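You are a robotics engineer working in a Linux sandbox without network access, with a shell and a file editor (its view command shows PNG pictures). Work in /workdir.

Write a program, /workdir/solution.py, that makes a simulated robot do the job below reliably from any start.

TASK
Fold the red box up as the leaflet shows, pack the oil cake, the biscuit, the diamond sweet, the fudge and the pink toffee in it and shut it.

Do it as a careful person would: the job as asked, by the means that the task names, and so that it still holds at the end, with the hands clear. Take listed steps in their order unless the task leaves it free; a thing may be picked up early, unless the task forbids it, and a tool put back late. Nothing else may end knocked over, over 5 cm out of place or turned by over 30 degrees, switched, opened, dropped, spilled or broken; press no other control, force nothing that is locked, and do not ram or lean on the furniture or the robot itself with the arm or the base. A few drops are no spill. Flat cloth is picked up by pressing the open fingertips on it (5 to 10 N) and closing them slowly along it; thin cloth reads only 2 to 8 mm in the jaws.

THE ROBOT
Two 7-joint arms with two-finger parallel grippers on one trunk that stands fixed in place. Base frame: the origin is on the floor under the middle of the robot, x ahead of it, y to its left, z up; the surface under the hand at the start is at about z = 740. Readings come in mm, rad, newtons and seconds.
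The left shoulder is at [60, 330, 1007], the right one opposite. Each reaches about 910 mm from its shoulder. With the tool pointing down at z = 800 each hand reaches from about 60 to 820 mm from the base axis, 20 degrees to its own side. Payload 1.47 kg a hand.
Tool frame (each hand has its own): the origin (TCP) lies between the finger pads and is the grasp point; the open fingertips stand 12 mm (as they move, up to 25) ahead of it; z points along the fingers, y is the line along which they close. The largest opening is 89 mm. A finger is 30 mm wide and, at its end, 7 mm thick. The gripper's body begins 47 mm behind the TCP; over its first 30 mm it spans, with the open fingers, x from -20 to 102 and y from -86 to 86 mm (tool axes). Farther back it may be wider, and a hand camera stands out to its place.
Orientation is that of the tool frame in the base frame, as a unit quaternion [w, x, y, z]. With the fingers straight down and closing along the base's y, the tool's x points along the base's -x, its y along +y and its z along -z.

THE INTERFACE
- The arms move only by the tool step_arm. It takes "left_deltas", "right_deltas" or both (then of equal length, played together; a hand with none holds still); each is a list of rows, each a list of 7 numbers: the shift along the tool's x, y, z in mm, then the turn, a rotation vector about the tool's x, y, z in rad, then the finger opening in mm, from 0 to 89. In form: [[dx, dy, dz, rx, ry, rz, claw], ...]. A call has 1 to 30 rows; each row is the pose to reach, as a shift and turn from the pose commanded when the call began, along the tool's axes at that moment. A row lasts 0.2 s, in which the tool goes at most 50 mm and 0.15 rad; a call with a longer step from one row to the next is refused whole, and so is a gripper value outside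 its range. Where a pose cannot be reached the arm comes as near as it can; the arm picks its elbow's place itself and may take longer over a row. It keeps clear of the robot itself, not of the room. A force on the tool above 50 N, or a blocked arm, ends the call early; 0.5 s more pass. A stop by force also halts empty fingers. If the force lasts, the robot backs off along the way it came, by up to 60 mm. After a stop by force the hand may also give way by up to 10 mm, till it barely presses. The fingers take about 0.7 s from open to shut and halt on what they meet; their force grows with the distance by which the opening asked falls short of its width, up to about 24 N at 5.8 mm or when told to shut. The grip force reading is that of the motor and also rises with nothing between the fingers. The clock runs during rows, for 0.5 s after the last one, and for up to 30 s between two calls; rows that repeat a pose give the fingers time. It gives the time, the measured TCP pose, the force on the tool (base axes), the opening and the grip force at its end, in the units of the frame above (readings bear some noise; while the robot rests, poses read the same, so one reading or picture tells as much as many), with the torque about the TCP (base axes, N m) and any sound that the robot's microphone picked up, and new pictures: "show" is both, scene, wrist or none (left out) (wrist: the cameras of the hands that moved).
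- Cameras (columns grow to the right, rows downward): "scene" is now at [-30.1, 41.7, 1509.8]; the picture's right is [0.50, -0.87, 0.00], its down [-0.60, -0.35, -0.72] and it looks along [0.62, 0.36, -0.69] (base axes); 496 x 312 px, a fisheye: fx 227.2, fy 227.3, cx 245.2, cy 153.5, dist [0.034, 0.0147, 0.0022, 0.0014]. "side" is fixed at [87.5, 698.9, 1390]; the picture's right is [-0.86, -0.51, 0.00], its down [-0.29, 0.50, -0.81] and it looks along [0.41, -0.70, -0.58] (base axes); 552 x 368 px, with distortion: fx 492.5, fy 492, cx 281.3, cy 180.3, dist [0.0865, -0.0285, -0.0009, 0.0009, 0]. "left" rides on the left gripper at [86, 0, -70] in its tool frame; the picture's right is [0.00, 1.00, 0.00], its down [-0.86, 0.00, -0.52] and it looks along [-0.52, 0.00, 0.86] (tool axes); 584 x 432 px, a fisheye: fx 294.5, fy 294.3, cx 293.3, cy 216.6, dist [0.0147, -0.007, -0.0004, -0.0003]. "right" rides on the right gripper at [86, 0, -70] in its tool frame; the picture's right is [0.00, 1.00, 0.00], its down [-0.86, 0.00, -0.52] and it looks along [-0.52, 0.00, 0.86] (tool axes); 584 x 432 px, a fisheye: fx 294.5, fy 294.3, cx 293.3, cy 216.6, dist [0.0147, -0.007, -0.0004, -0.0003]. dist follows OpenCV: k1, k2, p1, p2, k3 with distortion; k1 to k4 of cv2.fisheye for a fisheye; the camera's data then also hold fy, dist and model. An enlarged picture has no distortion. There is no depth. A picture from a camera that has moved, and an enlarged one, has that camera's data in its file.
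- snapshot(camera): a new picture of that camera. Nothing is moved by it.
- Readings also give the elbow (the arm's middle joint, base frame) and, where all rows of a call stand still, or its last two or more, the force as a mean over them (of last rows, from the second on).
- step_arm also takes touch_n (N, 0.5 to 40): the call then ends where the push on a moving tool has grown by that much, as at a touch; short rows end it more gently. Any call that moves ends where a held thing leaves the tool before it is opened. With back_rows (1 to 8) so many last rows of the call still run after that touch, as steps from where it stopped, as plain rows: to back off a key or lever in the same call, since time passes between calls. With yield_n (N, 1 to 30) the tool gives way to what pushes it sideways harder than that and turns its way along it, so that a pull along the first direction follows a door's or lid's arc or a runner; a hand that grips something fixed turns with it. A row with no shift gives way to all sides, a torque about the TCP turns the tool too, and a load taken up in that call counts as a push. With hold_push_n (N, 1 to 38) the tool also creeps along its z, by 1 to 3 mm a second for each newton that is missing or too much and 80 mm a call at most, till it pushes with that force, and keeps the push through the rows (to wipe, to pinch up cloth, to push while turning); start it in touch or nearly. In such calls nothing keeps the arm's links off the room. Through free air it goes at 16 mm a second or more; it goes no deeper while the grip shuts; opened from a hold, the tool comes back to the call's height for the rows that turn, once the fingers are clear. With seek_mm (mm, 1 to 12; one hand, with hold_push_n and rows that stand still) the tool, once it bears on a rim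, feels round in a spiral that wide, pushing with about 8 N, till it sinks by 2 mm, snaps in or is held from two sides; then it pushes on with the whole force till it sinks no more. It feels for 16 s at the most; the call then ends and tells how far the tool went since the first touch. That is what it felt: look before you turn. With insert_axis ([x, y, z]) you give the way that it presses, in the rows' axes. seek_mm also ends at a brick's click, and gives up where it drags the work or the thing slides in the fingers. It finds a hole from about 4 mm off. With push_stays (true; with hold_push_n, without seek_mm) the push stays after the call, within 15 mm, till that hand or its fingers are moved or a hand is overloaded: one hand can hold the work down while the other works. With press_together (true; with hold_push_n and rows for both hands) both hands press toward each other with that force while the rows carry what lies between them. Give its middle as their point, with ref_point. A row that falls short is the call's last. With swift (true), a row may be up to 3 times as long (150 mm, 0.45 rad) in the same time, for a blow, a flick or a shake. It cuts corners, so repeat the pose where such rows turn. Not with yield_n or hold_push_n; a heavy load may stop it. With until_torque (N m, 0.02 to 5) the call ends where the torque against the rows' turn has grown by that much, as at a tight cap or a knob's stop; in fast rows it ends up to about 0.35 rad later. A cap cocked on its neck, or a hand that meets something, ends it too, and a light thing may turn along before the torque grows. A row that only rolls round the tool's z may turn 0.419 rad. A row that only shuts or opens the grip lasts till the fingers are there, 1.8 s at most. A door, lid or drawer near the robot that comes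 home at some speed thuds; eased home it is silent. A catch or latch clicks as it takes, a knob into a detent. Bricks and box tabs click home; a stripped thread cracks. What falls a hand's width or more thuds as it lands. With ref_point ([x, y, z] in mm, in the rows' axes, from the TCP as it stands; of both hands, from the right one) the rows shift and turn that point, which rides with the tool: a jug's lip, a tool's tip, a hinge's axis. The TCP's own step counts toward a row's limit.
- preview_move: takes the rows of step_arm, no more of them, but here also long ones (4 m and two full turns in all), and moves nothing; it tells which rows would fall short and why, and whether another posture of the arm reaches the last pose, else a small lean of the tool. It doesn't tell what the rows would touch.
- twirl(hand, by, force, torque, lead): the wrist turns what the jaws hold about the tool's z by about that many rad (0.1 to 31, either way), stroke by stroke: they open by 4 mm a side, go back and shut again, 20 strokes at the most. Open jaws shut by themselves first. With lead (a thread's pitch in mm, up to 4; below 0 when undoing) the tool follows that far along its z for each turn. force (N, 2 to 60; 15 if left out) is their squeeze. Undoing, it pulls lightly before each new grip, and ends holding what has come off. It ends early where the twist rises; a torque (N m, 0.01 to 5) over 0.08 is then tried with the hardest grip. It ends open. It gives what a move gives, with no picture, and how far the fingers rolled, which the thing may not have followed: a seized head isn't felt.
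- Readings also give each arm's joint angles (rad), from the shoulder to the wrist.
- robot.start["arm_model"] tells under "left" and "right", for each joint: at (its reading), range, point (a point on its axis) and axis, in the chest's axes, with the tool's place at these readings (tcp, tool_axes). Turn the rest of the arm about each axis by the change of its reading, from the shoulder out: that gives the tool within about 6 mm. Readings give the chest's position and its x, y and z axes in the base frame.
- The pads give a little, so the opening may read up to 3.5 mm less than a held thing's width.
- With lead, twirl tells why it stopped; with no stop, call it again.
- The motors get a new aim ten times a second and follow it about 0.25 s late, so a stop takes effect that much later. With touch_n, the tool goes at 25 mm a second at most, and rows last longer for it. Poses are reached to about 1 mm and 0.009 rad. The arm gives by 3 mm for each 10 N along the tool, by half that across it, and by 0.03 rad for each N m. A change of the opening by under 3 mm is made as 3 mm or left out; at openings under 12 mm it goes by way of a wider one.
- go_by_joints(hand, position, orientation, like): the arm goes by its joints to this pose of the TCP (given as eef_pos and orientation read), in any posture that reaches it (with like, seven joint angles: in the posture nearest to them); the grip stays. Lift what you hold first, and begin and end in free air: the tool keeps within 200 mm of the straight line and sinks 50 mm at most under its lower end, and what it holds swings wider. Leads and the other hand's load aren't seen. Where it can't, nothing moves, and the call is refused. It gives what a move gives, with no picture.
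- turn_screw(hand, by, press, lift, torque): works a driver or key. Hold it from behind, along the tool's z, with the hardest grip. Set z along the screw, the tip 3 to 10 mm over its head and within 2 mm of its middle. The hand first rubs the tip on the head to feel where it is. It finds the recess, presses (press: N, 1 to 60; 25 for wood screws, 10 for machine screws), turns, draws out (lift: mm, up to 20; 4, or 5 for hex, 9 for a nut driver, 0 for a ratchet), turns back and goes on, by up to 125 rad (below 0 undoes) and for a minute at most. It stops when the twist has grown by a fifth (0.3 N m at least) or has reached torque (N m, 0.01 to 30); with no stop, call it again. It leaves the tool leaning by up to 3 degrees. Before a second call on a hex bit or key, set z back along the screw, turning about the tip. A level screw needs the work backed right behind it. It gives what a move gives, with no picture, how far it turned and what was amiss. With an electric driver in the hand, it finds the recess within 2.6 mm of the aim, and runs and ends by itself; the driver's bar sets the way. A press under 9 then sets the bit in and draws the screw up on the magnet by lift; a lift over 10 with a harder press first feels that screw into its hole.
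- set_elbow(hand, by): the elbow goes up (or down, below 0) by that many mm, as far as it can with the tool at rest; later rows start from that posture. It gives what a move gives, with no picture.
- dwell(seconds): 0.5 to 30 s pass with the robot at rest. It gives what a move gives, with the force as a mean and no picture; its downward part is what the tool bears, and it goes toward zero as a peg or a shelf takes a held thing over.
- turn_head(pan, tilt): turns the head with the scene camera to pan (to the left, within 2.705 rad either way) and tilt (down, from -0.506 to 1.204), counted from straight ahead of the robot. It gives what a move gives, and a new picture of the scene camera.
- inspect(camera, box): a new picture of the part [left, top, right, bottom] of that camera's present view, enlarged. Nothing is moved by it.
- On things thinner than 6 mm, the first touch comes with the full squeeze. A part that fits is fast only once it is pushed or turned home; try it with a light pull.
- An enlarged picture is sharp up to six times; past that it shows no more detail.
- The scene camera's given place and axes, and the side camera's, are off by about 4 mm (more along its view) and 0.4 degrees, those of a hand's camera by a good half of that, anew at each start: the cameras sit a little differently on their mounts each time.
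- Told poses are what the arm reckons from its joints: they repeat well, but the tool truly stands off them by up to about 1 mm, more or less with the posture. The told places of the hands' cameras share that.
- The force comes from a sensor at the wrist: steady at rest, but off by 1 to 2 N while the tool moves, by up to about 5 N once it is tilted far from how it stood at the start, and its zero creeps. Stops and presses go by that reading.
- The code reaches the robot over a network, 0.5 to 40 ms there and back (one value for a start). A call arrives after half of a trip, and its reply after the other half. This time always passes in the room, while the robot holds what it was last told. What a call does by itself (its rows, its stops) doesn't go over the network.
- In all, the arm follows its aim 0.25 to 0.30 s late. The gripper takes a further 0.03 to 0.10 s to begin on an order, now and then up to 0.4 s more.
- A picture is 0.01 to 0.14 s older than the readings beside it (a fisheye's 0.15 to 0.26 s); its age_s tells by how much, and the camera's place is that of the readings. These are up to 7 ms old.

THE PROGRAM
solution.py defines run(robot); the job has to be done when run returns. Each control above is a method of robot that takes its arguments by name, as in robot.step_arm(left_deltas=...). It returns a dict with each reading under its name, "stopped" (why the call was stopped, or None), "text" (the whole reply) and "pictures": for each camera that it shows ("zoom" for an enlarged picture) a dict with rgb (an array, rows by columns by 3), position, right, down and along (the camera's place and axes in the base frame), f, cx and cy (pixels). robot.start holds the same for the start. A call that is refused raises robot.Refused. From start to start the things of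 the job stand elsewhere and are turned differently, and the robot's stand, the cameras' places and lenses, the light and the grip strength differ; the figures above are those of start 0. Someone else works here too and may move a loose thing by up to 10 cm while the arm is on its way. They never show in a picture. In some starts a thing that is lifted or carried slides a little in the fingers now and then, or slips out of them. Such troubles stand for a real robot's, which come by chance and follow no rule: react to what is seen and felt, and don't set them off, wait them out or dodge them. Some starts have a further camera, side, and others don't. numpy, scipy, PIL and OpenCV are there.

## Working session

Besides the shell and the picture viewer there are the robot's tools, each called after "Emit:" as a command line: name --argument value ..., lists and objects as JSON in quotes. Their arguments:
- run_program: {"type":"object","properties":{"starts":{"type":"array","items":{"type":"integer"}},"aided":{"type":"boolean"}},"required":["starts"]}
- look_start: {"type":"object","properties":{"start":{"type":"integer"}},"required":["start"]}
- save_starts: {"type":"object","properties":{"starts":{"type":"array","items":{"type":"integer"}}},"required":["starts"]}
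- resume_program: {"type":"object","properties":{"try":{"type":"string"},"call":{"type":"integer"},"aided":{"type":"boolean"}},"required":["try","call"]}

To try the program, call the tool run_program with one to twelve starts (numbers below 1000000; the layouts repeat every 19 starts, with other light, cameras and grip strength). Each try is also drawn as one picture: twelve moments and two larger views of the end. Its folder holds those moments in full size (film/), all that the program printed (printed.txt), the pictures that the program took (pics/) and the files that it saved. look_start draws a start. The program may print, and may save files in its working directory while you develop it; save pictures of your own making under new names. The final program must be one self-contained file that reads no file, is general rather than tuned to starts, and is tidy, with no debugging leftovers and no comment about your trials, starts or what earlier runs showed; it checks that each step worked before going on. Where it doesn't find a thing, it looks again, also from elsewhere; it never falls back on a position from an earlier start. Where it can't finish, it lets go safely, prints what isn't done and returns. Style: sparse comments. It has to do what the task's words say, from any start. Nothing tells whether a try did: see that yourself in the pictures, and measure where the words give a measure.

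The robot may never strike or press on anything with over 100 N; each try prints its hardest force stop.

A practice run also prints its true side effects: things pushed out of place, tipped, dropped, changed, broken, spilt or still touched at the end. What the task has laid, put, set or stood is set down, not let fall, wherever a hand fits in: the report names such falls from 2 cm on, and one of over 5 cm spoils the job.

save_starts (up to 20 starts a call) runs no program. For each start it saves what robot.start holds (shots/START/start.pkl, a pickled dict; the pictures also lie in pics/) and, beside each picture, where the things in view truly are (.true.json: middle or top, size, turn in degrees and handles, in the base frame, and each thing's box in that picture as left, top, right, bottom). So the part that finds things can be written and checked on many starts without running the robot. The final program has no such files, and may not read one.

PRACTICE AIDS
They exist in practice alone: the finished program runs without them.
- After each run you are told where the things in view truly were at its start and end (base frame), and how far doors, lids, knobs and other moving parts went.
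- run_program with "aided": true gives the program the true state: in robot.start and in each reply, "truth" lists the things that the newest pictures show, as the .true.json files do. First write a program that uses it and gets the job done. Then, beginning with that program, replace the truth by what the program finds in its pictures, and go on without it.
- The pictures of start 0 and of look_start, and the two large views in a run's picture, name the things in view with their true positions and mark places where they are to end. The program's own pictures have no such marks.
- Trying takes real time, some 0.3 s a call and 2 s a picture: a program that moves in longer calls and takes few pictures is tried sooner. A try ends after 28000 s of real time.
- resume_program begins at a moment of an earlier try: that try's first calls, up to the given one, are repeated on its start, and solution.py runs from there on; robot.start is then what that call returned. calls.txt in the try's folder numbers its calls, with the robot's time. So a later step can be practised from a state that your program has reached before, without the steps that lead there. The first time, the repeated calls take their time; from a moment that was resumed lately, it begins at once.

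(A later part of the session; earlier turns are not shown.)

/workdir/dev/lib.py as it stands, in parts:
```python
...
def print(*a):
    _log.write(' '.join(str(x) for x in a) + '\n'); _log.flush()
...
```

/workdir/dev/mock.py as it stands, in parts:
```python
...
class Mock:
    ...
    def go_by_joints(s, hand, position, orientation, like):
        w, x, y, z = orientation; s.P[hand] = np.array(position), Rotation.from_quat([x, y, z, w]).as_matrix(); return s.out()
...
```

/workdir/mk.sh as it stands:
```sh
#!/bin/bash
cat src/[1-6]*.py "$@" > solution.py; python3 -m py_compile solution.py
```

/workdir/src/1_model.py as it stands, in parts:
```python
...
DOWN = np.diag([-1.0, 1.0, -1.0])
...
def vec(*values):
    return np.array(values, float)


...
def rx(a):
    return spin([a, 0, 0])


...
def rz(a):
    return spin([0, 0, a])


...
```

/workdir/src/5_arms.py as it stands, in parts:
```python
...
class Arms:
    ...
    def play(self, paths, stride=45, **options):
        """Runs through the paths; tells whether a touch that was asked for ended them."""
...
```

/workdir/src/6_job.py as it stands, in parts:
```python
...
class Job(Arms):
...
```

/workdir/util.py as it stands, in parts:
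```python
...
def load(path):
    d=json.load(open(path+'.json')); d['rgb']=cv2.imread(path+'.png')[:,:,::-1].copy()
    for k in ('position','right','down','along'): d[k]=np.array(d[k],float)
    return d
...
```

```bash
cd /workdir && for s in 0 7 17 1; do echo "--- $s"; grep -E "==|ERR|STOP|ODD|HEARD|REFUSED|Error|Unfin|real" runs/045_start$s/log.txt | cut -c1-190; done
```

```text
--- 0
   == calibrate ('right',) -> True [464.1 -99.9 172. ] err=[-0.8 -2.3 -0. ]  [0.99]
   == look  -> None [ 464.3 -100.   171.9] err=[-1.  -2.2 -0.1]  [1.0]
   == look  -> None [407.5 -74.9 184.3] err=[-1.6 -0.9 -0.7]  [1.0]
   == arrange () -> True [407.5 -74.9 184.3]   
   == calibrate ('left',) -> True [404.8 -75.7 184.6] err=[ 1.2 -0.4 -0.4]  [0.99]
   == look  -> None [407.4 -74.7 184.3] err=[-1.5 -1.2 -0.7]  [1.0]
   == bite ('left', 0, 131.5, 12.5) -> [122.1  -0.6] [407.4 -74.7 184.3]   
[51] 99.4 holding<fold_side  |r F=[0.4 0.3 0.5] w=0.0 ERR=[-0.2 -4.6  7.8]
   == look  -> None [408.  -75.  184.2] err=[-1.1 -0.9 -0.8] {'side(1,)': 90} [0.86]
   == fold_side (1,) -> True [408.  -75.  184.2]   
   == bite ('right', 180, 131.5, 12.5) -> [122.   -0.7] [408.  -75.  184.2]   
[72] 147.0 holding<fold_side  |l F=[-0.1  0.1  0.4] w=0.0 ERR=[1.4 2.9 2.8]
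   == look  -> None [408.1 -75.9 184.1] err=[-1.2 -1.  -0.9] {'side(-1,)': 88} [0.77]
   == fold_side (-1,) -> True [408.1 -75.9 184.1]   
[80] 163.1 holding<fold_ear  |l F=[0.3 0.1 0. ] w=59.7 STOP stopped in row 4 (left hand): the held thing left the tool; the commanded pose is now the measured one
   == look  -> None [407.9 -76.7 184.3] err=[-1.  -1.3 -0.7] {'side(1,)': 90, 'side(-1,)': 85, 'ear(-1,1)': 82} [0.79]
   == fold_ear (-1, 1) -> True [407.9 -76.7 184.3]   
[89] 180.6 holding<fold_ear  |l F=[-0.1  0.  -0.3] w=59.7 ERR=[-1.7  3.2  2.2]
   == look  -> None [408.9 -77.9 184.3] err=[-1.  -1.  -0.7] {'side(1,)': 86, 'ear(1,1)': 82, 'side(-1,)': 85} [0.84]
   == fold_ear (1, 1) -> True [408.9 -77.9 184.3]   
[99] 202.2 holding<fold_ear  |r F=[ 0.3 -0.1  0.6] w=59.7 STOP stopped in row 4 (right hand): the held thing left the tool; the commanded pose is now the measured one
   == look  -> None [408.3 -77.9 184.4] err=[-0.4 -1.1 -0.6] {'side(1,)': 86, 'side(-1,)': 85, 'ear(-1,-1)': 82} [0.91]
   == fold_ear (-1, -1) -> True [408.3 -77.9 184.4]   
[108] 219.0 holding<fold_ear  |r F=[0.3 0.2 0.9] w=59.7 ERR=[-1.4 -1.7  2.7]
   == look  -> None [409.6 -77.3 184.8] err=[-0.7 -1.6 -0.2] {'side(1,)': 86, 'ear(1,-1)': 82, 'side(-1,)': 84} [0.98]
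   == fold_ear (1, -1) -> True [409.6 -77.3 184.8]   
   == bite ('left', -90, 186, 10) -> [177.4  -0.7] [409.6 -77.3 184.8]   
[125] 250.0 holding<lift_front  |r F=[0.5 0.2 0.7] w=48.3 STOP stopped in row 4 (right hand): the held thing left the tool; the commanded pose is now the measured one
   == look  -> None [409.8 -79.6 184.7] err=[-1.  -1.4 -0.3] {'front': 22} [0.94]
   == lift_front () -> True [409.8 -79.6 184.7]   
[140] 279.7 touch<lock_tabs  |l F=[-0.1 -0.2  0.7] w=0.0 HEARD click, click WT=82 IW=98
   == lock_tabs () -> True [409.8 -79.6 184.7]   
[143] 285.5 holding<roll_front  |r F=[0.4 0.3 0.7] w=50.1 STOP stopped in row 4 (right hand): the held thing left the tool; the commanded pose is now the measured one
   == look  -> None [410.7 -79.2 184.5] err=[-0.9 -1.7 -0.5]  [0.94]
   == roll_front () -> True [410.7 -79.2 184.5]   
   == grip_wall () -> True [410.7 -79.2 184.5]   
   == fold_wing (1,) -> True [ 440. -114.  180.]   
   == fold_wing (-1,) -> True [ 440. -114.  180.]   
   == fold_tuck () -> True [ 440. -114.  180.]   
   == raise_lid () -> None [ 440. -114.  180.]   
real 775
--- 7
   == calibrate ('right',) -> True [ 513.3 -293.   173.2] err=[0.6 1.1 0.2]  [0.99]
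   == look  -> None [ 513.7 -292.9  173.2] err=[0.2 0.9 0.2]  [1.0]
   == look  -> None [ 470.6 -284.   180.2] err=[0.4 0.  0.2]  [0.92]
   == arrange () -> False [ 470.6 -284.   180.2]   
   == look  -> None [ 446.3 -281.8  182. ] err=[ 0.7 -0.3  0. ]  [1.0]
   == arrange () -> True [ 446.3 -281.8  182. ]   
[31] 55.3 calibrate<g  |l F=[-0.5 -0.2  0.1] w=88.7 ERR=[ 1.9 -0.  -1.9]
   == calibrate ('left',) -> True [ 446.8 -279.6  182.2] err=[ 0.2 -2.4  0.2]  [0.99]
   == look  -> None [ 446.5 -282.   182. ] err=[ 0.5 -0.   0. ]  [1.0]
   == bite ('left', 0, 131.5, 12.5) -> [117.7  -1. ] [ 446.5 -282.   182. ]   
[52] 89.5 arc<lift_side  |l F=[11.9 -1.1  0.4] w=42.8 gf=6.5 ERR=[-10.9  -1.8  -3.4] RS=23
[57] 111.2 fold_side<g  |l F=[ 0.1 -0.1  0.2] w=0.0 ERR=[-0.9 -0.4 -2. ] RS=87 RBE=-13 RFE=-13
[58] 112.5 fold_side<g  |l F=[-0.1 -0.1  0.2] w=40.0 ERR=[-0.9 -0.9 -2.2]
[59] 114.1 holding<fold_side  |r F=[ 0.5 -0.3  0. ] w=0.0 ERR=[-1.3 -3.5  5.8]
[60] 117.2 park<look  |l F=[-0.  -0.3  0.3] w=88.7 ERR=[-0.8 -0.6 -2.6] |r F=[0.5 0.2 0.2] w=88.7
   == look  -> None [ 446.8 -282.2  182.3] err=[ 0.2  0.2 -0.7] {'side(1,)': 87} [0.87]
   == fold_side (1,) -> True [ 446.8 -282.2  182.3]   
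   == bite ('right', 180, 131.5, 12.5) -> [122.7  -0.2] [ 446.8 -282.2  182.3]   
[81] 164.1 holding<fold_side  |l F=[ 0.1 -0.1  0.4] w=0.0 ERR=[-0.1  0.3 -7.1]
   == look  -> None [ 446.8 -286.2  182.4] err=[ 0.3  0.2 -0.6] {'side(-1,)': 89} [0.77]
   == fold_side (-1,) -> True [ 446.8 -286.2  182.4]   
[89] 180.8 holding<fold_ear  |l F=[0.2 0.1 0.3] w=59.6 ERR=[-1.8  4.  -0.2]
   == look  -> None [ 446.5 -287.6  182.7] err=[ 0.5  0.5 -0.3] {'side(1,)': 87, 'side(-1,)': 87, 'ear(-1,1)': 82} [0.81]
   == fold_ear (-1, 1) -> True [ 446.5 -287.6  182.7]   
[97] 196.7 holding<fold_ear  |l F=[0.2 0.2 0.4] w=59.6 ERR=[-1.6  4.1 -0.6]
   == look  -> None [ 447.2 -289.7  182.8] err=[ 0.9  0.6 -0.2] {'side(1,)': 84, 'ear(1,1)': 82, 'side(-1,)': 87} [0.87]
   == fold_ear (1, 1) -> True [ 447.2 -289.7  182.8]   
[107] 217.8 holding<fold_ear  |r F=[ 0.4 -0.1  0.3] w=59.6 ERR=[-1.2 -1.9  3.4]
   == look  -> None [ 446.8 -289.4  182.7] err=[ 1.2  0.3 -0.3] {'side(1,)': 84, 'side(-1,)': 87, 'ear(-1,-1)': 82} [0.89]
   == fold_ear (-1, -1) -> True [ 446.8 -289.4  182.7]   
[115] 233.9 holding<fold_ear  |r F=[ 0.3 -0.2  0. ] w=59.6 ERR=[-1.4 -2.   3.4]
   == look  -> None [ 447.6 -288.7  182.7] err=[ 0.3 -0.3 -0.3] {'side(1,)': 85, 'ear(1,-1)': 82, 'side(-1,)': 87} [0.95]
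   == fold_ear (1, -1) -> True [ 447.6 -288.7  182.7]   
   == bite ('left', -90, 186, 10) -> [178.1  -1.1] [ 447.6 -288.7  182.7]   
[133] 265.6 holding<lift_front  |r F=[ 0.4 -0.2  0.4] w=49.7 STOP stopped in row 4 (right hand): the held thing left the tool; the commanded pose is now the measured one FW=22
   == look  -> None [ 447.4 -290.4  182.5] err=[ 0.7  0.4 -0.5] {'front': 23} [0.95]
   == lift_front () -> True [ 447.4 -290.4  182.5]   
[144] 287.6 roll_front<g  |l F=[0.1 0.1 0.2] w=40.3 ERR=[-0.9  1.8 -1.1] IW=46 WT=50 RS=88 LS=90 FW=49 RFE=85
[145] 288.8 holding<roll_front  |r F=[ 0.4 -0.2  0.2] w=49.7 STOP stopped in row 4 (right hand): the held thing left the tool; the commanded pose is now the measured one
   == look  -> None [ 445.3 -289.8  182.6] err=[ 1.7 -0.3 -0.4] {'front': 0, 'top': 5, 'inner': 5} [0.68]
   == roll_front () -> False [ 445.3 -289.8  182.6]   
[155] 306.0 roll_front<g  |l F=[ 0.7 -1.2  5.3] w=47.5 gf=1.1 STOP stopped in row 18 (left hand): the force on the tool passed its limit at 50 N (the readings are from after the stop); the c
[156] 307.5 holding<roll_front  |r F=[ 0.5 -0.4  0.1] w=49.7 ERR=[ 5.7 -4.8 18.6] ODD stops so far: 1, the hardest at 50 N
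    raise Unfinished(f'a move was stopped ({stop})')
<run_path>.Unfinished: a move was stopped (stopped in row 18 (left hand): the force on the tool passed its limit at 50 N (the readings are from after the stop); the commanded pose is now the
real 516
--- 17
   == calibrate ('right',) -> True [ 378.9 -149.5  277.5] err=[-0.8 -2.   0.5]  [0.82]
[15] 25.2 park<look  |l F=[ 0.8  0.1 -0.1] w=88.9 ERR=[-2.7  0.5 -2.1] |r F=[-0.2  0.1 -0.1] w=88.9
   == look  -> None [ 379.5 -149.   277.4] err=[-1.2 -1.4  0.4]  [0.77]
[20] 37.3 arrange<g  |r F=[ 0.3 -0.2 -0.1] w=64.0 STOP stopped in row 1 (right hand): the held thing left the tool; the commanded pose is now the measured one
[22] 40.9 park<look  |l F=[-0.6 -0.1  0.1] w=88.9 ERR=[-2.6  1.3 -3.5] |r F=[0.5 0.5 0. ] w=88.9
   == look  -> None [ 454.1 -226.6  181.3] err=[ 0.9 -1.4  0.3]  [1.0]
   == arrange () -> True [ 454.1 -226.6  181.3]   
[24] 43.1 calibrate<g  |l F=[0.3 0.  0.4] w=88.9 ERR=[-1.9  0.9 -2.3]
[26] 45.0 calibrate<g  |l F=[-0.4 -0.4  0.1] w=88.9 ERR=[-2.   0.9 -2.9]
[28] 48.7 calibrate<g  |l F=[-0.2 -0.1 -0. ] w=88.9 ERR=[-1.9  0.7 -3.5]
[30] 52.5 calibrate<g  |l F=[-0.1 -0.1  0.1] w=88.9 ERR=[-1.9  0.6 -3. ]
   == calibrate ('left',) -> True [ 455.6 -224.8  181.4] err=[-0.6 -3.2  0.4]  [0.99]
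[32] 54.4 park<look  |l F=[-0.5  0.5 -0.5] w=88.9 ERR=[-2.8  0.9 -3.2] |r F=[ 0.1  0.  -0.2] w=88.9
   == look  -> None [ 454.1 -226.7  181.3] err=[ 0.9 -1.3  0.3]  [1.0]
   == bite ('left', 0, 131.5, 12.5) -> [116.8  -0.7] [ 454.1 -226.7  181.3]   
[47] 78.7 arc<lift_side  |l F=[11.6 -0.7  0.2] w=43.0 gf=5.7 ERR=[-11.1  -1.6  -2.6] RS=24
[54] 103.1 holding<fold_side  |r F=[ 0.1 -0.1 -0.2] w=0.0 ERR=[ 0.1 -3.4  6.2]
   == look  -> None [ 453.7 -227.3  181.5] err=[ 1.3 -0.8  0.5] {'side(1,)': 89} [0.87]
   == fold_side (1,) -> True [ 453.7 -227.3  181.5]   
   == bite ('right', 180, 131.5, 12.5) -> [125.6  -0.8] [ 453.7 -227.3  181.5]   
[75] 152.4 holding<fold_side  |l F=[-0.3 -0.2 -0.3] w=0.0 ERR=[-0.2  1.3 -4.3]
   == look  -> None [ 454.3 -230.8  181.5] err=[ 0.7 -0.2  0.5] {'side(-1,)': 88} [0.81]
   == fold_side (-1,) -> True [ 454.3 -230.8  181.5]   
[83] 170.1 holding<fold_ear  |l F=[-0.1  0.  -0.2] w=59.8 STOP stopped in row 4 (left hand): the held thing left the tool; the commanded pose is now the measured one
   == look  -> None [ 453.4 -231.2  182.4] err=[1.6 0.1 0.4] {'side(1,)': 89, 'side(-1,)': 87, 'ear(-1,1)': 82} [0.83]
   == fold_ear (-1, 1) -> True [ 453.4 -231.2  182.4]   
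[92] 186.8 holding<fold_ear  |l F=[-0.  -0.2 -0.6] w=59.8 STOP stopped in row 4 (left hand): the held thing left the tool; the commanded pose is now the measured one
   == look  -> None [ 453.8 -233.1  182.5] err=[1.2 0.  0.5] {'side(1,)': 85, 'ear(1,1)': 82, 'side(-1,)': 88} [0.87]
   == fold_ear (1, 1) -> True [ 453.8 -233.1  182.5]   
[103] 208.5 holding<fold_ear  |r F=[-0.  -0.7  0.1] w=59.5 STOP stopped in row 4 (right hand): the held thing left the tool; the commanded pose is now the measured one
   == look  -> None [ 454.5 -233.1  182.2] err=[0.5 0.1 0.2] {'side(1,)': 85, 'side(-1,)': 87, 'ear(-1,-1)': 82} [0.95]
   == fold_ear (-1, -1) -> True [ 454.5 -233.1  182.2]   
[111] 224.1 fold_ear<g  |l F=[-0.4 -0.2 -0.5] w=55.6 ERR=[-0.8  1.6 -1.9] RFE=19
[112] 225.2 holding<fold_ear  |r F=[ 0.5 -0.5 -0.1] w=59.5 STOP stopped in row 4 (right hand): the held thing left the tool; the commanded pose is now the measured one
   == look  -> None [ 464.2 -253.5  197.1] err=[-0.6 -1.4  0.1] {'side(1,)': 89, 'ear(1,-1)': 82, 'side(-1,)': 88} [0.93]
   == fold_ear (1, -1) -> True [ 464.2 -253.5  197.1]   
   == bite ('left', -90, 186, 10) -> [178.3  -0.7] [ 464.2 -253.5  197.1]   
[130] 256.7 holding<lift_front  |r F=[ 0.4 -0.4  0. ] w=50.0 STOP stopped in row 4 (right hand): the held thing left the tool; the commanded pose is now the measured one
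   == look  -> None [ 464.  -254.8  197.1] err=[ 0.6 -1.4  0.1] {'front': 16} [0.78]
   == lift_front () -> True [ 464.  -254.8  197.1]   
[142] 280.6 holding<roll_front  |r F=[ 0.8 -0.4  0. ] w=49.3 STOP stopped in row 4 (right hand): the held thing left the tool; the commanded pose is now the measured one IW=60 WT=49 FW=49 LF
   == look  -> None [ 462.3 -255.5  197.4] err=[ 1.5 -0.9  0.4] {'front': 0, 'top': 0, 'inner': 5} [0.86]
   == roll_front () -> False [ 462.3 -255.5  197.4]   
[152] 300.0 roll_front<g  |l F=[-0.4  0.2  5.3] w=34.6 STOP stopped in row 21 (left hand): the held thing left the tool; the commanded pose is now the measured one IW=69 WT=72 FW=86 RFE=89 L
[154] 314.1 roll_front<g  |l F=[-0.1  0.3 -0.3] w=39.9 ERR=[-0.2  1.2 -3.5] IW=60 WT=49 FW=50 RFE=85
[155] 315.2 holding<roll_front  |r F=[-0.2 -0.6  0.3] w=49.3 STOP stopped in row 4 (right hand): the held thing left the tool; the commanded pose is now the measured one
[157] 318.6 park<look  |l F=[-0.  -0.2 -0.1] w=88.9 ERR=[ 0.7  0.1 -3.8] |r F=[ 0.6 -0.   0. ] w=88.9 LFE=86
   == look  -> None [ 461.1 -255.   197.6] err=[ 1.5 -1.5  0.6] {'front': 0, 'top': 0, 'inner': 5} [0.87]
   == roll_front () -> False [ 461.1 -255.   197.6]   
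[159] 320.9 roll_front<g  |l F=[-0.1  0.3  0. ] w=0.0 ERR=[-0.7  1.7 -3.7] |r F=[ 0.4 -0.2  0.1] w=50.0
[166] 347.0 roll_front<g  |l F=[-0.1  0.3 -0.2] w=39.9 ERR=[ 0.2  2.4 -4.1] IW=60 WT=49 FW=50 RFE=86
[167] 348.1 holding<roll_front  |r F=[ 0.7 -0.7  0.1] w=49.7 STOP stopped in row 4 (right hand): the held thing left the tool; the commanded pose is now the measured one LFE=86
[169] 351.5 park<look  |l F=[-0.1 -0.2 -0.1] w=88.5 ERR=[ 0.6  1.4 -4. ] |r F=[ 0.5  0.1 -0.2] w=88.9
   == look  -> None [ 460.4 -255.   197.8] err=[ 1.6 -0.5 -0.2] {'front': 0, 'top': 0, 'inner': 5} [0.86]
   == roll_front () -> False [ 460.4 -255.   197.8]   
    raise Unfinished(f'could not {what}')
<run_path>.Unfinished: could not roll the front wall over
real 632
--- 1
   == calibrate ('right',) -> True [ 466.3 -102.9  269.2] err=[-1.2  0.2  0.2]  [0.95]
   == look  -> None [ 467.3 -102.9  269. ] err=[-1.1  1.3  0. ]  [1.0]
[20] 37.6 arrange<g  |r F=[-0.3 -0.2 -0.1] w=64.1 STOP stopped in row 1 (right hand): the held thing left the tool; the commanded pose is now the measured one
   == look  -> None [ 474.2 -101.1  237. ] err=[-1.4  0.5 -0. ]  [1.0]
   == arrange () -> False [ 474.2 -101.1  237. ]   
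   == look  -> None [ 475.9 -114.4  214.7] err=[-1.1 -0.  -0.3]  [1.0]
   == arrange () -> False [ 475.9 -114.4  214.7]   
   == look  -> None [ 464.8 -132.9  194.8] err=[-1.  -0.9 -0.2]  [0.76]
   == arrange () -> False [ 464.8 -132.9  194.8]   
    raise Unfinished(f'could not {what}')
<run_path>.Unfinished: could not slide the blank into reach
real 166
```

```bash
cd /workdir && sed -n 1,24p runs/045_start17/log.txt | cut -c1-220; echo; grep -nE "^\[(10[4-9]|11[0-4]|13[3-9]|14[0-3])\]" runs/045_start17/log.txt | cut -c1-260; echo; grep -E "^\[(13[5-9]|14[0-7])\]" runs/045_start7/log.txt | cut -c1-260; echo;  grep -E "^\[(1[2-9]|2[0-9]|3[0-9])\]" runs/045_start1/log.txt | cut -c1-220
```

```text
[1] 2.1 swing<stand_aside go_by_joints |l F=[-0.1 -0.3  0.1] w=88.9 q=[ -30  -39   -2  137   -1   82 -121]
[2] 3.1 swing<stand_aside  |l F=[-0.1 -0.   0.1] w=88.9
[3] 5.6 swing<stand_aside go_by_joints |r F=[0.  0.  0.2] w=88.9 q=[ -38  -37   -2  136   -1   81 -129]
[4] 6.6 swing<stand_aside  |r F=[ 0.  -0.1 -0.1] w=88.9
[5] 7.8 find_card<fold_tray turn_head
[6]  picture<find_card snapshot
[7] 11.1 calibrate<g  |r F=[-0.6  0.2 -0.3] w=88.9
[8]  picture<calibrate snapshot
[9] 13.1 calibrate<g  |r F=[ 0.2  0.3 -0.3] w=88.9
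[10]  picture<calibrate snapshot
[11] 16.9 calibrate<g  |r F=[-0.2 -0.2 -0.2] w=88.9
[12]  picture<calibrate snapshot
[13] 20.7 calibrate<g  |r F=[-0.2 -0.3 -0.1] w=88.9
[14]  picture<calibrate snapshot
   == calibrate ('right',) -> True [ 378.9 -149.5  277.5] err=[-0.8 -2.   0.5]  [0.82]
[15] 25.2 park<look  |l F=[ 0.8  0.1 -0.1] w=88.9 ERR=[-2.7  0.5 -2.1] |r F=[-0.2  0.1 -0.1] w=88.9
[16]  picture<look snapshot
   == look  -> None [ 379.5 -149.   277.4] err=[-1.2 -1.4  0.4]  [0.77]
[17] 28.3 arrange<g  |r F=[-0.1  0.   1.5] w=64.0
[18] 31.3 arrange<g  |r F=[ 0.  -0.9  7.4] w=64.8 gf=2.1
[19] 36.5 arrange<g  |r F=[ 2.  -0.9  7.4] w=65.1 gf=2.9 <red box [455.0, -227.0, 741.0] -179.0 0>
[20] 37.3 arrange<g  |r F=[ 0.3 -0.2 -0.1] w=64.0 STOP stopped in row 1 (right hand): the held thing left the tool; the commanded pose is now the measured one
[21] 38.1 arrange<g  |r F=[ 0.1 -0.1 -0.3] w=64.0
[22] 40.9 park<look  |l F=[-0.6 -0.1  0.1] w=88.9 ERR=[-2.6  1.3 -3.5] |r F=[0.5 0.5 0. ] w=88.9

120:[104] 209.5 holding<fold_ear  |r F=[-0.  -0.4 -0.1] w=59.5
121:[105] 211.9 park<look  |l F=[ 0.2 -0.5 -0.1] w=88.9 |r F=[ 0.5  0.  -0.4] w=88.9
122:[106]  picture<look snapshot
125:[107] 214.0 fold_ear<g  |l F=[-0.1 -0.1  0. ] w=23.4 |r F=[ 0.3 -0.6  0.1] w=59.5
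126:[108] 215.2 touch<holding  |r F=[0.3 0.3 0.4] w=59.5
127:[109] 216.8 holding<fold_ear  |r F=[ 2.6  1.7 11.2] w=61.2 gf=2.9
128:[110] 220.5 fold_ear<g  |l F=[ 3.8 -5.7  4.6] w=34.3 gf=3.9 <red box [467.0, -256.0, 741.0] -163.0 0> RFE=29 RS=92
129:[111] 224.1 fold_ear<g  |l F=[-0.4 -0.2 -0.5] w=55.6 ERR=[-0.8  1.6 -1.9] RFE=19
130:[112] 225.2 holding<fold_ear  |r F=[ 0.5 -0.5 -0.1] w=59.5 STOP stopped in row 4 (right hand): the held thing left the tool; the commanded pose is now the measured one
131:[113] 226.1 holding<fold_ear  |r F=[ 0.2 -0.3 -0.2] w=59.5
132:[114] 228.5 park<look  |l F=[-0.3 -0.5 -0. ] w=88.5 |r F=[ 0.6  0.2 -0.2] w=88.9
154:[133]  picture<look snapshot
157:[134] 262.5 roll_front<g  |l F=[-0.2 -0.  -0.2] w=0.0 |r F=[ 0.5 -0.1  0. ] w=50.0
158:[135] 263.7 touch<holding  |r F=[ 0.5 -0.1  0.8] w=50.0
159:[136] 265.3 holding<roll_front  |r F=[1.7 1.6 9.3] w=50.8 gf=1.1
160:[137] 266.9 holding<roll_front  |r F=[ 2.   0.4 18.1] w=52.1 gf=4.5
161:[138] 268.4 holding<roll_front  |r F=[ 2.2  1.4 26.3] w=53.5 gf=8.4
162:[139] 270.0 holding<roll_front  |r F=[ 0.4 -0.5 31.2] w=53.9 gf=9.8
163:[140] 276.5 roll_front<g  |l F=[-1.8  4.   4. ] w=15.0 gf=17.9 IW=99 FW=89 WT=73 RFE=90 LFE=90 RS=90
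164:[141] 279.5 roll_front<g  |l F=[-0.2 -0.2 -0.4] w=39.5 WT=70 IW=109
165:[142] 280.6 holding<roll_front  |r F=[ 0.8 -0.4  0. ] w=49.3 STOP stopped in row 4 (right hand): the held thing left the tool; the commanded pose is now the measured one IW=60 WT=49 FW=49 LFE=86
166:[143] 281.6 holding<roll_front  |r F=[ 0.1 -0.2  0. ] w=49.3

[135] 268.9 park<look  |l F=[ 0.2 -0.2  0.5] w=88.4 |r F=[0.5 0.3 0.4] w=88.7
[136]  picture<look snapshot
[137] 271.2 roll_front<g  |l F=[ 0.4 -0.   0.2] w=0.0 |r F=[ 0.5 -0.1  0.4] w=49.7
[138] 272.5 touch<holding  |r F=[ 0.3 -0.1  0.8] w=49.7
[139] 274.0 holding<roll_front  |r F=[1.7 2.6 9.4] w=50.4 gf=1.7
[140] 275.6 holding<roll_front  |r F=[ 2.  -0.4 18.4] w=51.1 gf=3.8
[141] 277.2 holding<roll_front  |r F=[ 2.3  1.2 25.5] w=52.4 gf=7.6
[142] 278.7 holding<roll_front  |r F=[ 1.6  0.  30.1] w=53.3 gf=9.0
[143] 284.6 roll_front<g  |l F=[-1.5  3.3  6.7] w=18.4 gf=23.9 IW=87 FW=89 WT=80 RFE=90 LFE=90 RS=90
[144] 287.6 roll_front<g  |l F=[0.1 0.1 0.2] w=40.3 ERR=[-0.9  1.8 -1.1] IW=46 WT=50 RS=88 LS=90 FW=49 RFE=85
[145] 288.8 holding<roll_front  |r F=[ 0.4 -0.2  0.2] w=49.7 STOP stopped in row 4 (right hand): the held thing left the tool; the commanded pose is now the measured one
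[146] 289.8 holding<roll_front  |r F=[ 0.3 -0.2  0.3] w=49.7
[147] 292.1 park<look  |l F=[ 0.2 -0.5  0.2] w=88.7 |r F=[0.5 0.5 0.5] w=88.4 LFE=87

[12]  picture<calibrate snapshot
[13] 22.2 calibrate<g  |r F=[-0.1  0.2  0. ] w=88.9
[14]  picture<calibrate snapshot
[15] 26.4 park<look  |l F=[ 0.9 -0.   0.1] w=88.9 |r F=[-0.1  0.5  0. ] w=88.9
[16]  picture<look snapshot
[17] 29.2 arrange<g  |r F=[-0.6  0.4  1.3] w=64.1
[18] 32.2 arrange<g  |r F=[-0.7 -0.4  9.1] w=64.8 gf=2.1
[19] 36.8 arrange<g  |r F=[ 3.2 -3.4 12.8] w=65.2 gf=3.8 <red box [473.0, -101.0, 741.0] -123.0 0>
[20] 37.6 arrange<g  |r F=[-0.3 -0.2 -0.1] w=64.1 STOP stopped in row 1 (right hand): the held thing left the tool; the commanded pose is now the measured one
[21] 38.4 arrange<g  |r F=[-0.2 -0.2 -0.3] w=64.1
[22] 41.1 park<look  |l F=[-0.2 -0.1  0.3] w=88.9 |r F=[-0.2  0.2 -0.1] w=88.9
[23]  picture<look snapshot
[24] 43.9 swing<stand_aside go_by_joints |l F=[0.1 0.  0.5] w=88.9 q=[ -30  -39   -1  137   -1   82 -121]
[25] 44.8 swing<stand_aside  |l F=[0.1 0.2 0.3] w=88.9
[26] 49.5 swing<stand_aside go_by_joints |r F=[-0.2 -0.3 -0.1] w=88.9 q=[ -37  -37   -2  136   -2   81 -129]
[27] 50.4 swing<stand_aside  |r F=[-0.3 -0.2 -0.3] w=88.9
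[28] 51.4 find_card<look turn_head
[29]  picture<find_card snapshot
[30] 56.0 park<look  |l F=[0.3 0.6 0.3] w=88.9 |r F=[-0.8  0.4 -0.3] w=88.9
[31]  picture<look snapshot
[32] 59.1 arrange<g  |r F=[-0.2 -0.   0. ] w=64.1
[33] 62.1 arrange<g  |r F=[-0.6 -1.9  6.5] w=64.4
[34] 65.9 arrange<g  |r F=[ 1.  -3.3  9.2] w=64.8 gf=2.3 <red box [475.0, -115.0, 741.0] -145.0 0>
[35] 66.6 arrange<g  |r F=[-0.   0.2 -0.2] w=64.1
[36] 69.4 park<look  |l F=[-0.3  0.1  0.4] w=88.9 |r F=[0.  0.4 0.1] w=88.9
[37]  picture<look snapshot
[38] 72.3 swing<stand_aside go_by_joints |l F=[-0.5 -0.   0.3] w=88.9 q=[ -30  -39   -2  137   -1   82 -121]
[39] 73.2 swing<stand_aside  |l F=[-0.3  0.1  0.8] w=88.9
```

View /workdir/runs/045_start0/film.png

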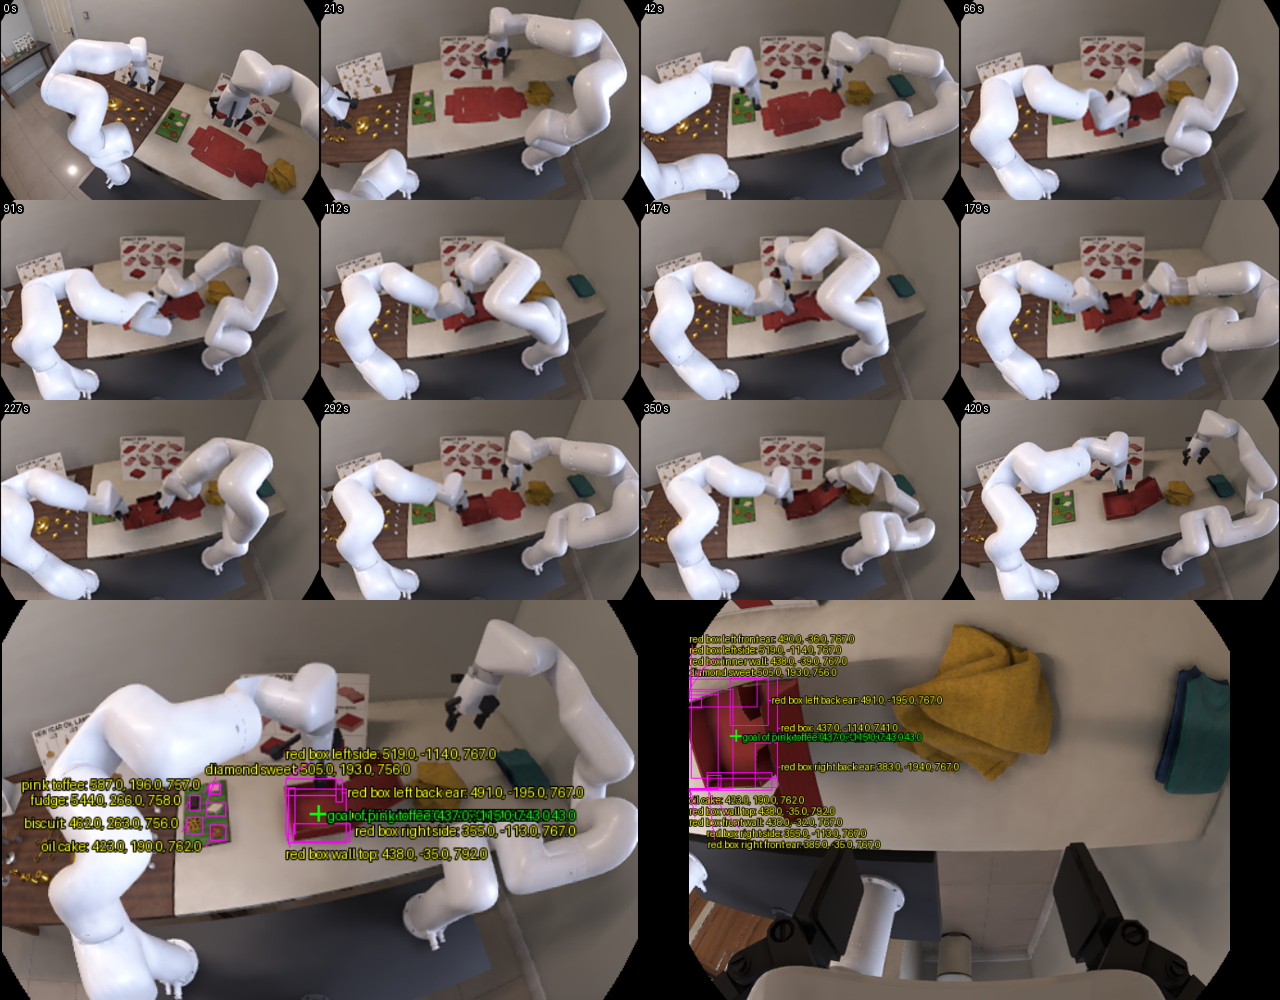

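```bash
cd /workdir && grep -E "^\[(14[5-9]|1[5-9][0-9])\]" runs/045_start0/log.txt | cut -c1-230; ls runs/045_start0/pics | tail -12; ls dev
```

```text
[145] 288.8 park<look  |l F=[ 0.4 -0.6  0. ] w=88.8 |r F=[0.1 0.3 0.2] w=88.8
[146]  picture<look snapshot
[147] 291.6 grip_wall<g  |l F=[ 0.3 -0.  -0.1] w=9.6
[148] 293.6 fold_lid<run  |l F=[ 0.4 -0.6  0.1] w=9.3 <red box [438.0, -115.0, 742.0] 180.0 0>
[149] 296.4 fold_lid<run  |r F=[0.1 0.2 0.1] w=60.0
[150] 298.3 take_flap<fold_wing  |r F=[0.4 1.3 1.3] w=60.0
[151] 300.4 tip_tray<take_flap  |l F=[ 0.4 -0.3  0. ] w=9.3 <red box [438.0, -104.0, 783.0] 180.0 29>
[152] 302.2 take_flap<fold_wing  |r F=[0.5 1.4 1.2] w=2.7
[153] 304.1 tip_tray<take_flap  |l F=[-0.2 -2.7  0.7] w=9.6 |r F=[1.1 3.3 1. ] w=2.7 <red box [438.0, -113.0, 743.0] 180.0 1>
[154] 309.3 fold_wing<g  |r F=[1.  0.9 1. ] w=2.7
[155] 315.7 fold_wing<g  |r F=[ 1.3 -0.6  0.2] w=3.3 RLW=90 L=4
[156] 321.6 fold_wing<g  |r F=[3.5 3.1 5.1] w=3.3 RLW=139 LF=-13
[157] 327.1 fold_wing<g  |r F=[3.3 2.9 4.7] w=3.3
[158] 332.5 fold_wing<g  |r F=[ 0.  -0.6  0.3] w=39.9 RLW=82
[159] 335.7 take_flap<fold_wing  |r F=[0.4 1.1 1.1] w=88.8 LF=-1
[160] 337.9 take_flap<fold_wing  |r F=[0.7 0.2 1.1] w=2.7
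[161] 343.7 fold_wing<g  |r F=[-0.4 -1.4  0.1] w=6.0 LLW=83
[162] 349.6 fold_wing<g  |r F=[ 2.1 -0.9 -0.2] w=3.3 q=[-102   98  100  155 -105   72  -74] LLW=140
[163] 355.2 fold_wing<g  |r F=[ 2.2 -0.7 -0.2] w=3.3 q=[-102   98  100  155 -105   72  -74]
[164] 359.5 fold_wing<g  |r F=[-0.1 -0.4  0. ] w=39.9 LLW=83
[165] 363.2 take_flap<fold_tuck  |r F=[0.8 0.8 1.2] w=88.8
[166] 366.3 take_flap<fold_tuck  |r F=[0.4 0.  1.2] w=3.3 L=0
[167] 371.0 fold_tuck<g  |r F=[-2.   0.1 -0.5] w=2.7 LF=144
[168] 375.6 fold_tuck<g  |r F=[-2.2  0.8 -0.6] w=3.3
[169] 380.1 fold_tuck<g  |r F=[-2.2  1.  -0.6] w=3.3
[170] 382.8 fold_tuck<g  |r F=[ 0.  -0.8 -0.3] w=50.1 LF=86
[171] 385.2 raise_lid<g  |r F=[0.8 0.8 1.4] w=0.0
[172] 387.1 tip_tray<raise_lid  |l F=[ 0.6  0.  -0.6] w=9.3 |r F=[0.4 1.  1.3] w=0.0 <red box [437.0, -107.0, 776.0] 179.0 24>
[173] 388.2 raise_lid<g  |r F=[0.5 0.9 0.9] w=0.0
[174] 390.0 tip_tray<raise_lid  |l F=[ 0.1 -0.5  0.5] w=9.6 |r F=[1.  1.  0.9] w=0.0 <red box [438.0, -114.0, 742.0] 180.0 0> L=4
[175] 395.5 raise_lid<g  |r F=[0.6 1.  0.9] w=0.0 L=14
[176] 397.5 raise_lid<g  |r F=[1.3 0.4 1.1] w=0.0 L=0
[177] 399.2 release_wall<fold_lid  |l F=[ 0.4 -0.3  0.4] w=30.3
[178] 400.4 run  |l F=[ 0.  -0.6 -0.2] w=88.8 BW=40 LBE=85
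[179] 403.9 run  |r F=[-0.  -0.7 -0.1] w=88.5
[180]  picture<run snapshot
[181] 405.6 run  |r F=[-0.3 -1.3 -0.2] w=88.5
[182]  picture<run snapshot
[183] 407.6 run  |r F=[-0.3 -0.7  0. ] w=88.5
[184]  picture<run snapshot
[185] 410.3 run  |r F=[ 0.4 -0.6  0.2] w=88.5
[186]  picture<run snapshot
[187] 413.3 run  |r F=[-0.2 -0.8  0.1] w=88.5
[188]  picture<run snapshot
[189]  picture<run snapshot
[190] 414.9 run  |l F=[ 0.3 -0.1 -0.3] w=88.8
[191]  picture<run snapshot
[192] 418.2 run  |l F=[ 0.4 -0.2 -0.2] w=88.8
[193]  picture<run snapshot
[194] 419.8 run  |l F=[0.4 0.2 0.2] w=88.8
[195]  picture<run snapshot
222_right.json
222_right.png
224_scene.json
224_scene.png
225_left.json
225_left.png
227_left.json
227_left.png
229_left.json
229_left.png
231_left.json
231_left.png
e1.py
e10.py
e11.py
e12.py
e13.py
e14.py
e15.py
e16.py
e17.py
e18.py
e19.py
e2.py
e20.py
e21.py
e22.py
e23.py
e3.py
e4.py
e5.py
e6.py
e7.py
e8.py
e8b.py
e9.py
job.py
lib.py
mock.py
moves.py
off.py
spy.py
t1.py
```

```bash
cd /workdir && cat dev/e20.py | head -80; echo ......; cat dev/e21.py | head -80; grep -n "def raise_lid" -A22 dev/job.py dev/moves.py | head -60
```

```text
def run(robot):
    b = Job(robot); b.locate(); b.g['left'] = 0; b.c = V(528, -130, 740); b.Rb = rz(170)
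    b.c = V(529, -120, 740)
    S = wing(-1, 0, 89, BW=37)
    b.do('take', right=[up(back(S, 100, 89), 30), back(S, 80, 89), S, wing(-1, 0, 4, BW=37), wing(-1, 0, 4, BW=37)]); fold_wing(b, -1, 45); b.locate(); print('calls', b.n)
    S = tuck(0, 89, 35)
    b.do('take', right=[up(back(S, 60, 89), 30), back(S, 60, 89), S, tuck(0, 0, 35), tuck(0, 0, 35)])
    P = [tuck(a, 0, np.interp(a, [0, 60, 145], [35, 32, 6])) for a in np.linspace(0, 145, 15)]
    b.do('tuck', right=P[:10]); b.do('tuck', right=P[10:] + P[-1:] * 40); b.locate()
    b.do('ease', right=[tuck(a, 0, w) for a, w in zip(np.linspace(140, 85, 7), np.linspace(8, 15, 7))] + [tuck(85, 50, 15)] * 2 + [back(tuck(85, 50, 15), 70, 50)]); b.locate(); print('calls', b.n)
    S = pusher(262, 30, base=25, BW=13)
    b.do('away', right=[up(back(S, 70, 0), 40)])
    b.do('tilt', left=[tilted(wall(12, 0), a) for a in np.linspace(0, 25, 7)], right=[back(S, 70, 0)]); b.locate()
    b.do('under', right=[S, pusher(262, 0, base=25, BW=13)])
    A = np.linspace(25, 0, 6)
    b.do('level', left=[tilted(wall(12, 0), a) for a in A], right=[pusher(262, 0, base=a, BW=45 - a * 32 / 25) for a in A])
    b.do('raise', right=[pusher(262, 0, BW=w, L=l) for w, l in zip(np.linspace(45, 90, 10), np.linspace(0, 35, 10))] + [pusher(262, 0, BW=90, L=35)] * 15); b.locate()
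    b.do('off', right=[pusher(262, o, BW=w, L=l) for w, l, o in zip(np.linspace(90, 40, 7), np.linspace(35, 5, 7), np.linspace(0, 15, 7))]); b.locate(); b.call('snapshot', camera='scene'); b.angles()
......
def run(robot):
    b = Job(robot); b.locate(); b.g['left'] = b.g['right'] = 0; c0 = b.c.copy()
    def see(): b.call('snapshot', camera='side'); b.angles()
    b.do(left=[ramp(8, 7)])
    touch(b, 'left', ramp(-8, 7), 2); print(b.local('left')); dz = b.local('left')[2] - 50.7 - 4; 
    b.do('ramp', left=[ramp(dz, 7)] * 2)
    P = lambda w, l, o=0: pusher(262, o, BW=w, L=l)
    b.do('push', right=[P(w, l) for w, l in zip(np.linspace(45, 90, 10), np.linspace(10, 35, 10))] + [P(90, l) for l in (42, 50, 57, 62, 66, 70)])
    def down(l):
        r = b.play({'right': b.line(b.cmd['right'], b.W([P(90, l)])[0], 5)}, touch_n=10); b.say(f'down {l}'); b.angles(); print(b.local('right'))
    down(80); see()
    b.do('ramp out', left=[ramp(dz + 6, 5), ramp(dz + 4, -6), ramp(dz - 3, -6)])
    down(86); down(93); see(); down(96)
    b.do('off', right=[P(90, 90, 10), P(90, 90, 40)]); see()
    b.do('off', left=[ramp(20, -20), ramp(100, -80)], right=[P(90, 90, 160)]); see(); b.call('dwell', seconds=10); see()
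    b.call('snapshot', camera='scene'); b.angles(); b.call('snapshot', camera='right'); b.angles()
```

```bash
cd /workdir && python3 - <<'E'
import pickle, cv2, numpy as np
d=pickle.load(open('runs/045_start0/data.pkl','rb'))
ims=[]
for e in d[-9:]:
    im=e['pic']['rgb']; im=cv2.resize(im,(500,370)); cv2.putText(im,f"{e['n']} {e['cam']}",(5,20),0,.6,(255,255,0),2); ims.append(im)
S=np.vstack([np.hstack(ims[i:i+3]) for i in (0,3,6)])
cv2.imwrite('v/a.png',S[...,::-1])
E
```

```text
(no output)
```

View /workdir/v/a.png

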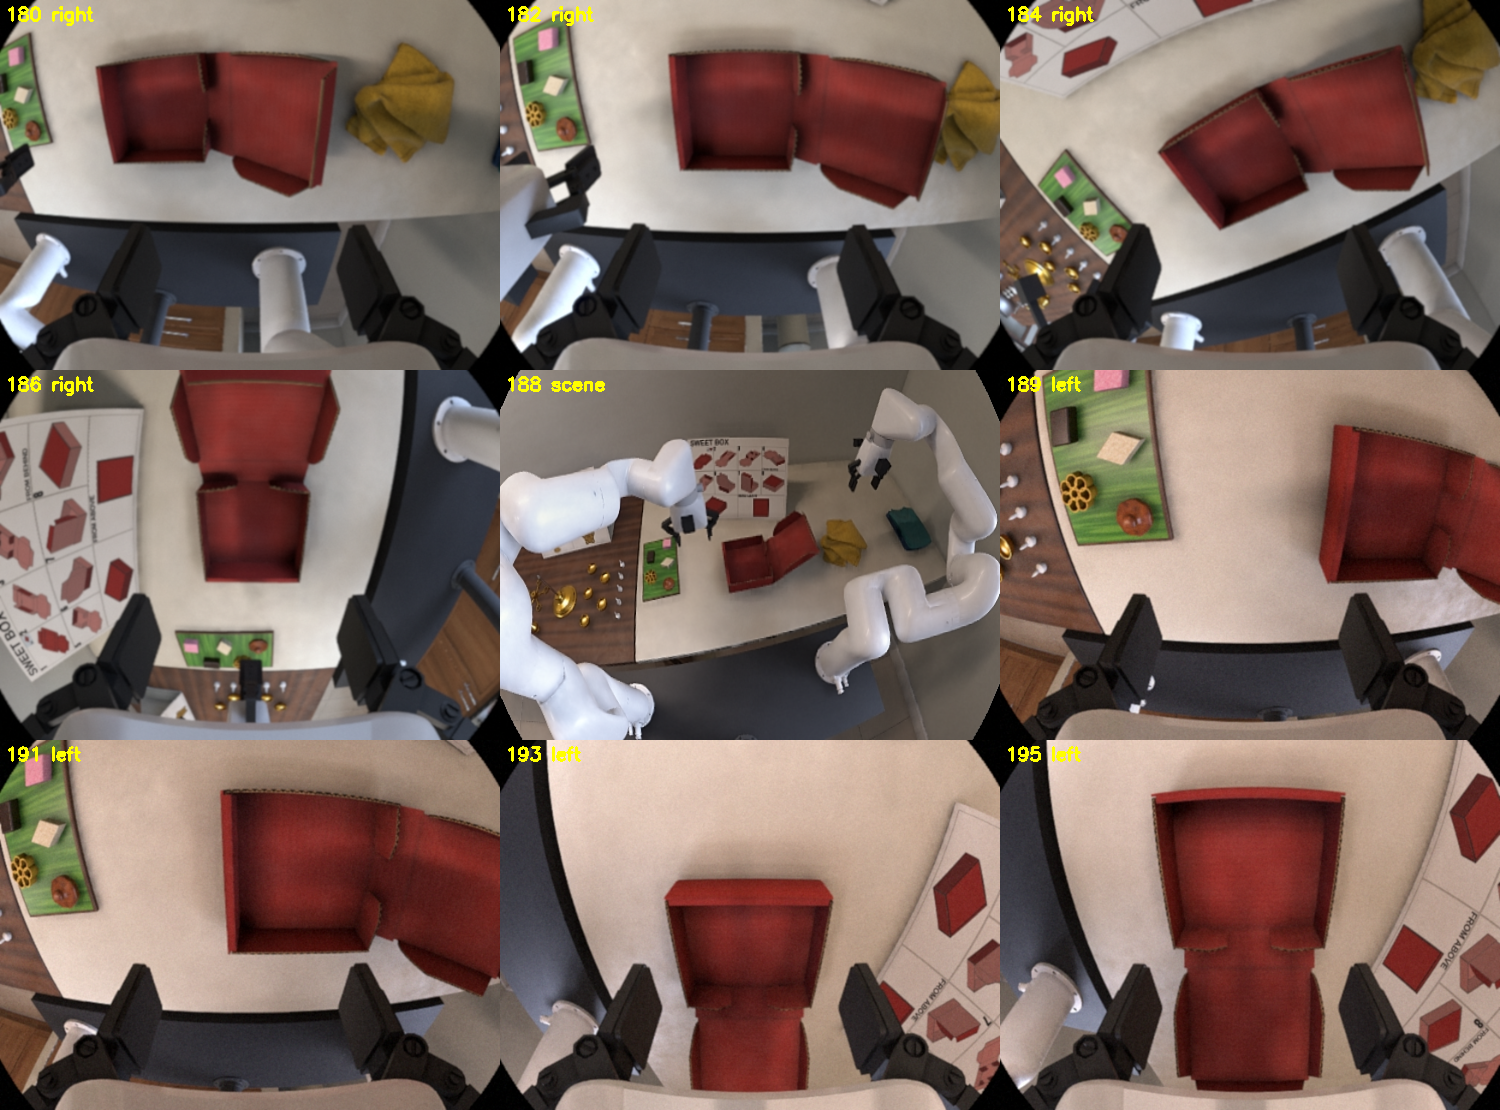

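```bash
cd /workdir && cat > dev/t2.py <<'E'


def run(robot):
    self = Job(robot)
    np.set_printoptions(suppress=True, precision=2, linewidth=150)
    def err(tag, hand):
        p, R = self.pose(hand); a = self.aim[hand]
        print(tag, hand[0], p - a[0], Rotation.from_matrix(R @ a[1].T).as_rotvec() * 1000)
    def go(hand, p, R, n=3, tag='go'):
        self.play({hand: [(vec(*p), R, 89)] * n}); err(tag, hand)
    rng = np.random.default_rng(1)
    for hand, s in (('left', 1), ('right', -1)):
        err('start', hand)
    go('left', (450, 300, 950), DOWN); go('right', (450, -300, 950), DOWN)
    for i in range(6):
        go('left', (rng.uniform(350, 550), rng.uniform(0, 300), rng.uniform(850, 1000)), rz(rng.uniform(0, 90)) @ rx(rng.uniform(-25, 25)) @ DOWN, n=1 + 2 * (i % 2), tag=f'n={1 + 2 * (i % 2)}')
    for k in range(3):
        pose = (vec(300 + 50 * k, 480 - 100 * k, 1050 - 50 * k), rz(90 - 40 * k) @ DOWN, 89)
        x, y, z, w = Rotation.from_matrix(pose[1]).as_quat().tolist()
        self.reply = robot.go_by_joints(hand='left', position=pose[0].tolist(), orientation=[w, x, y, z], like=np.radians([-30, 20, 0, 110, 0, 75, -120]).tolist())
        self.aim['left'] = pose; err('swing', 'left'); print(self.reply['text'][:200].replace('\n', ' / ') if k == 0 else '')
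        self.play({'left': [pose] * 3}); err('still', 'left')
        go('left', (500, 50, 880), rz(20) @ DOWN); go('left', (400, 150, 880), rz(60) @ DOWN)
    print('touch')
    go('left', (350, 0, 800), DOWN)
    r = self.play({'left': [(vec(350, 0, 740), DOWN, 89)]}, 3, touch_n=2); print(self.reply['stopped']); err('touched', 'left')
    go('left', (350, 0, 800), DOWN); go('left', (450, 200, 900), DOWN)
E
./mk.sh dev/t2.py
```

```text
(no output)
```

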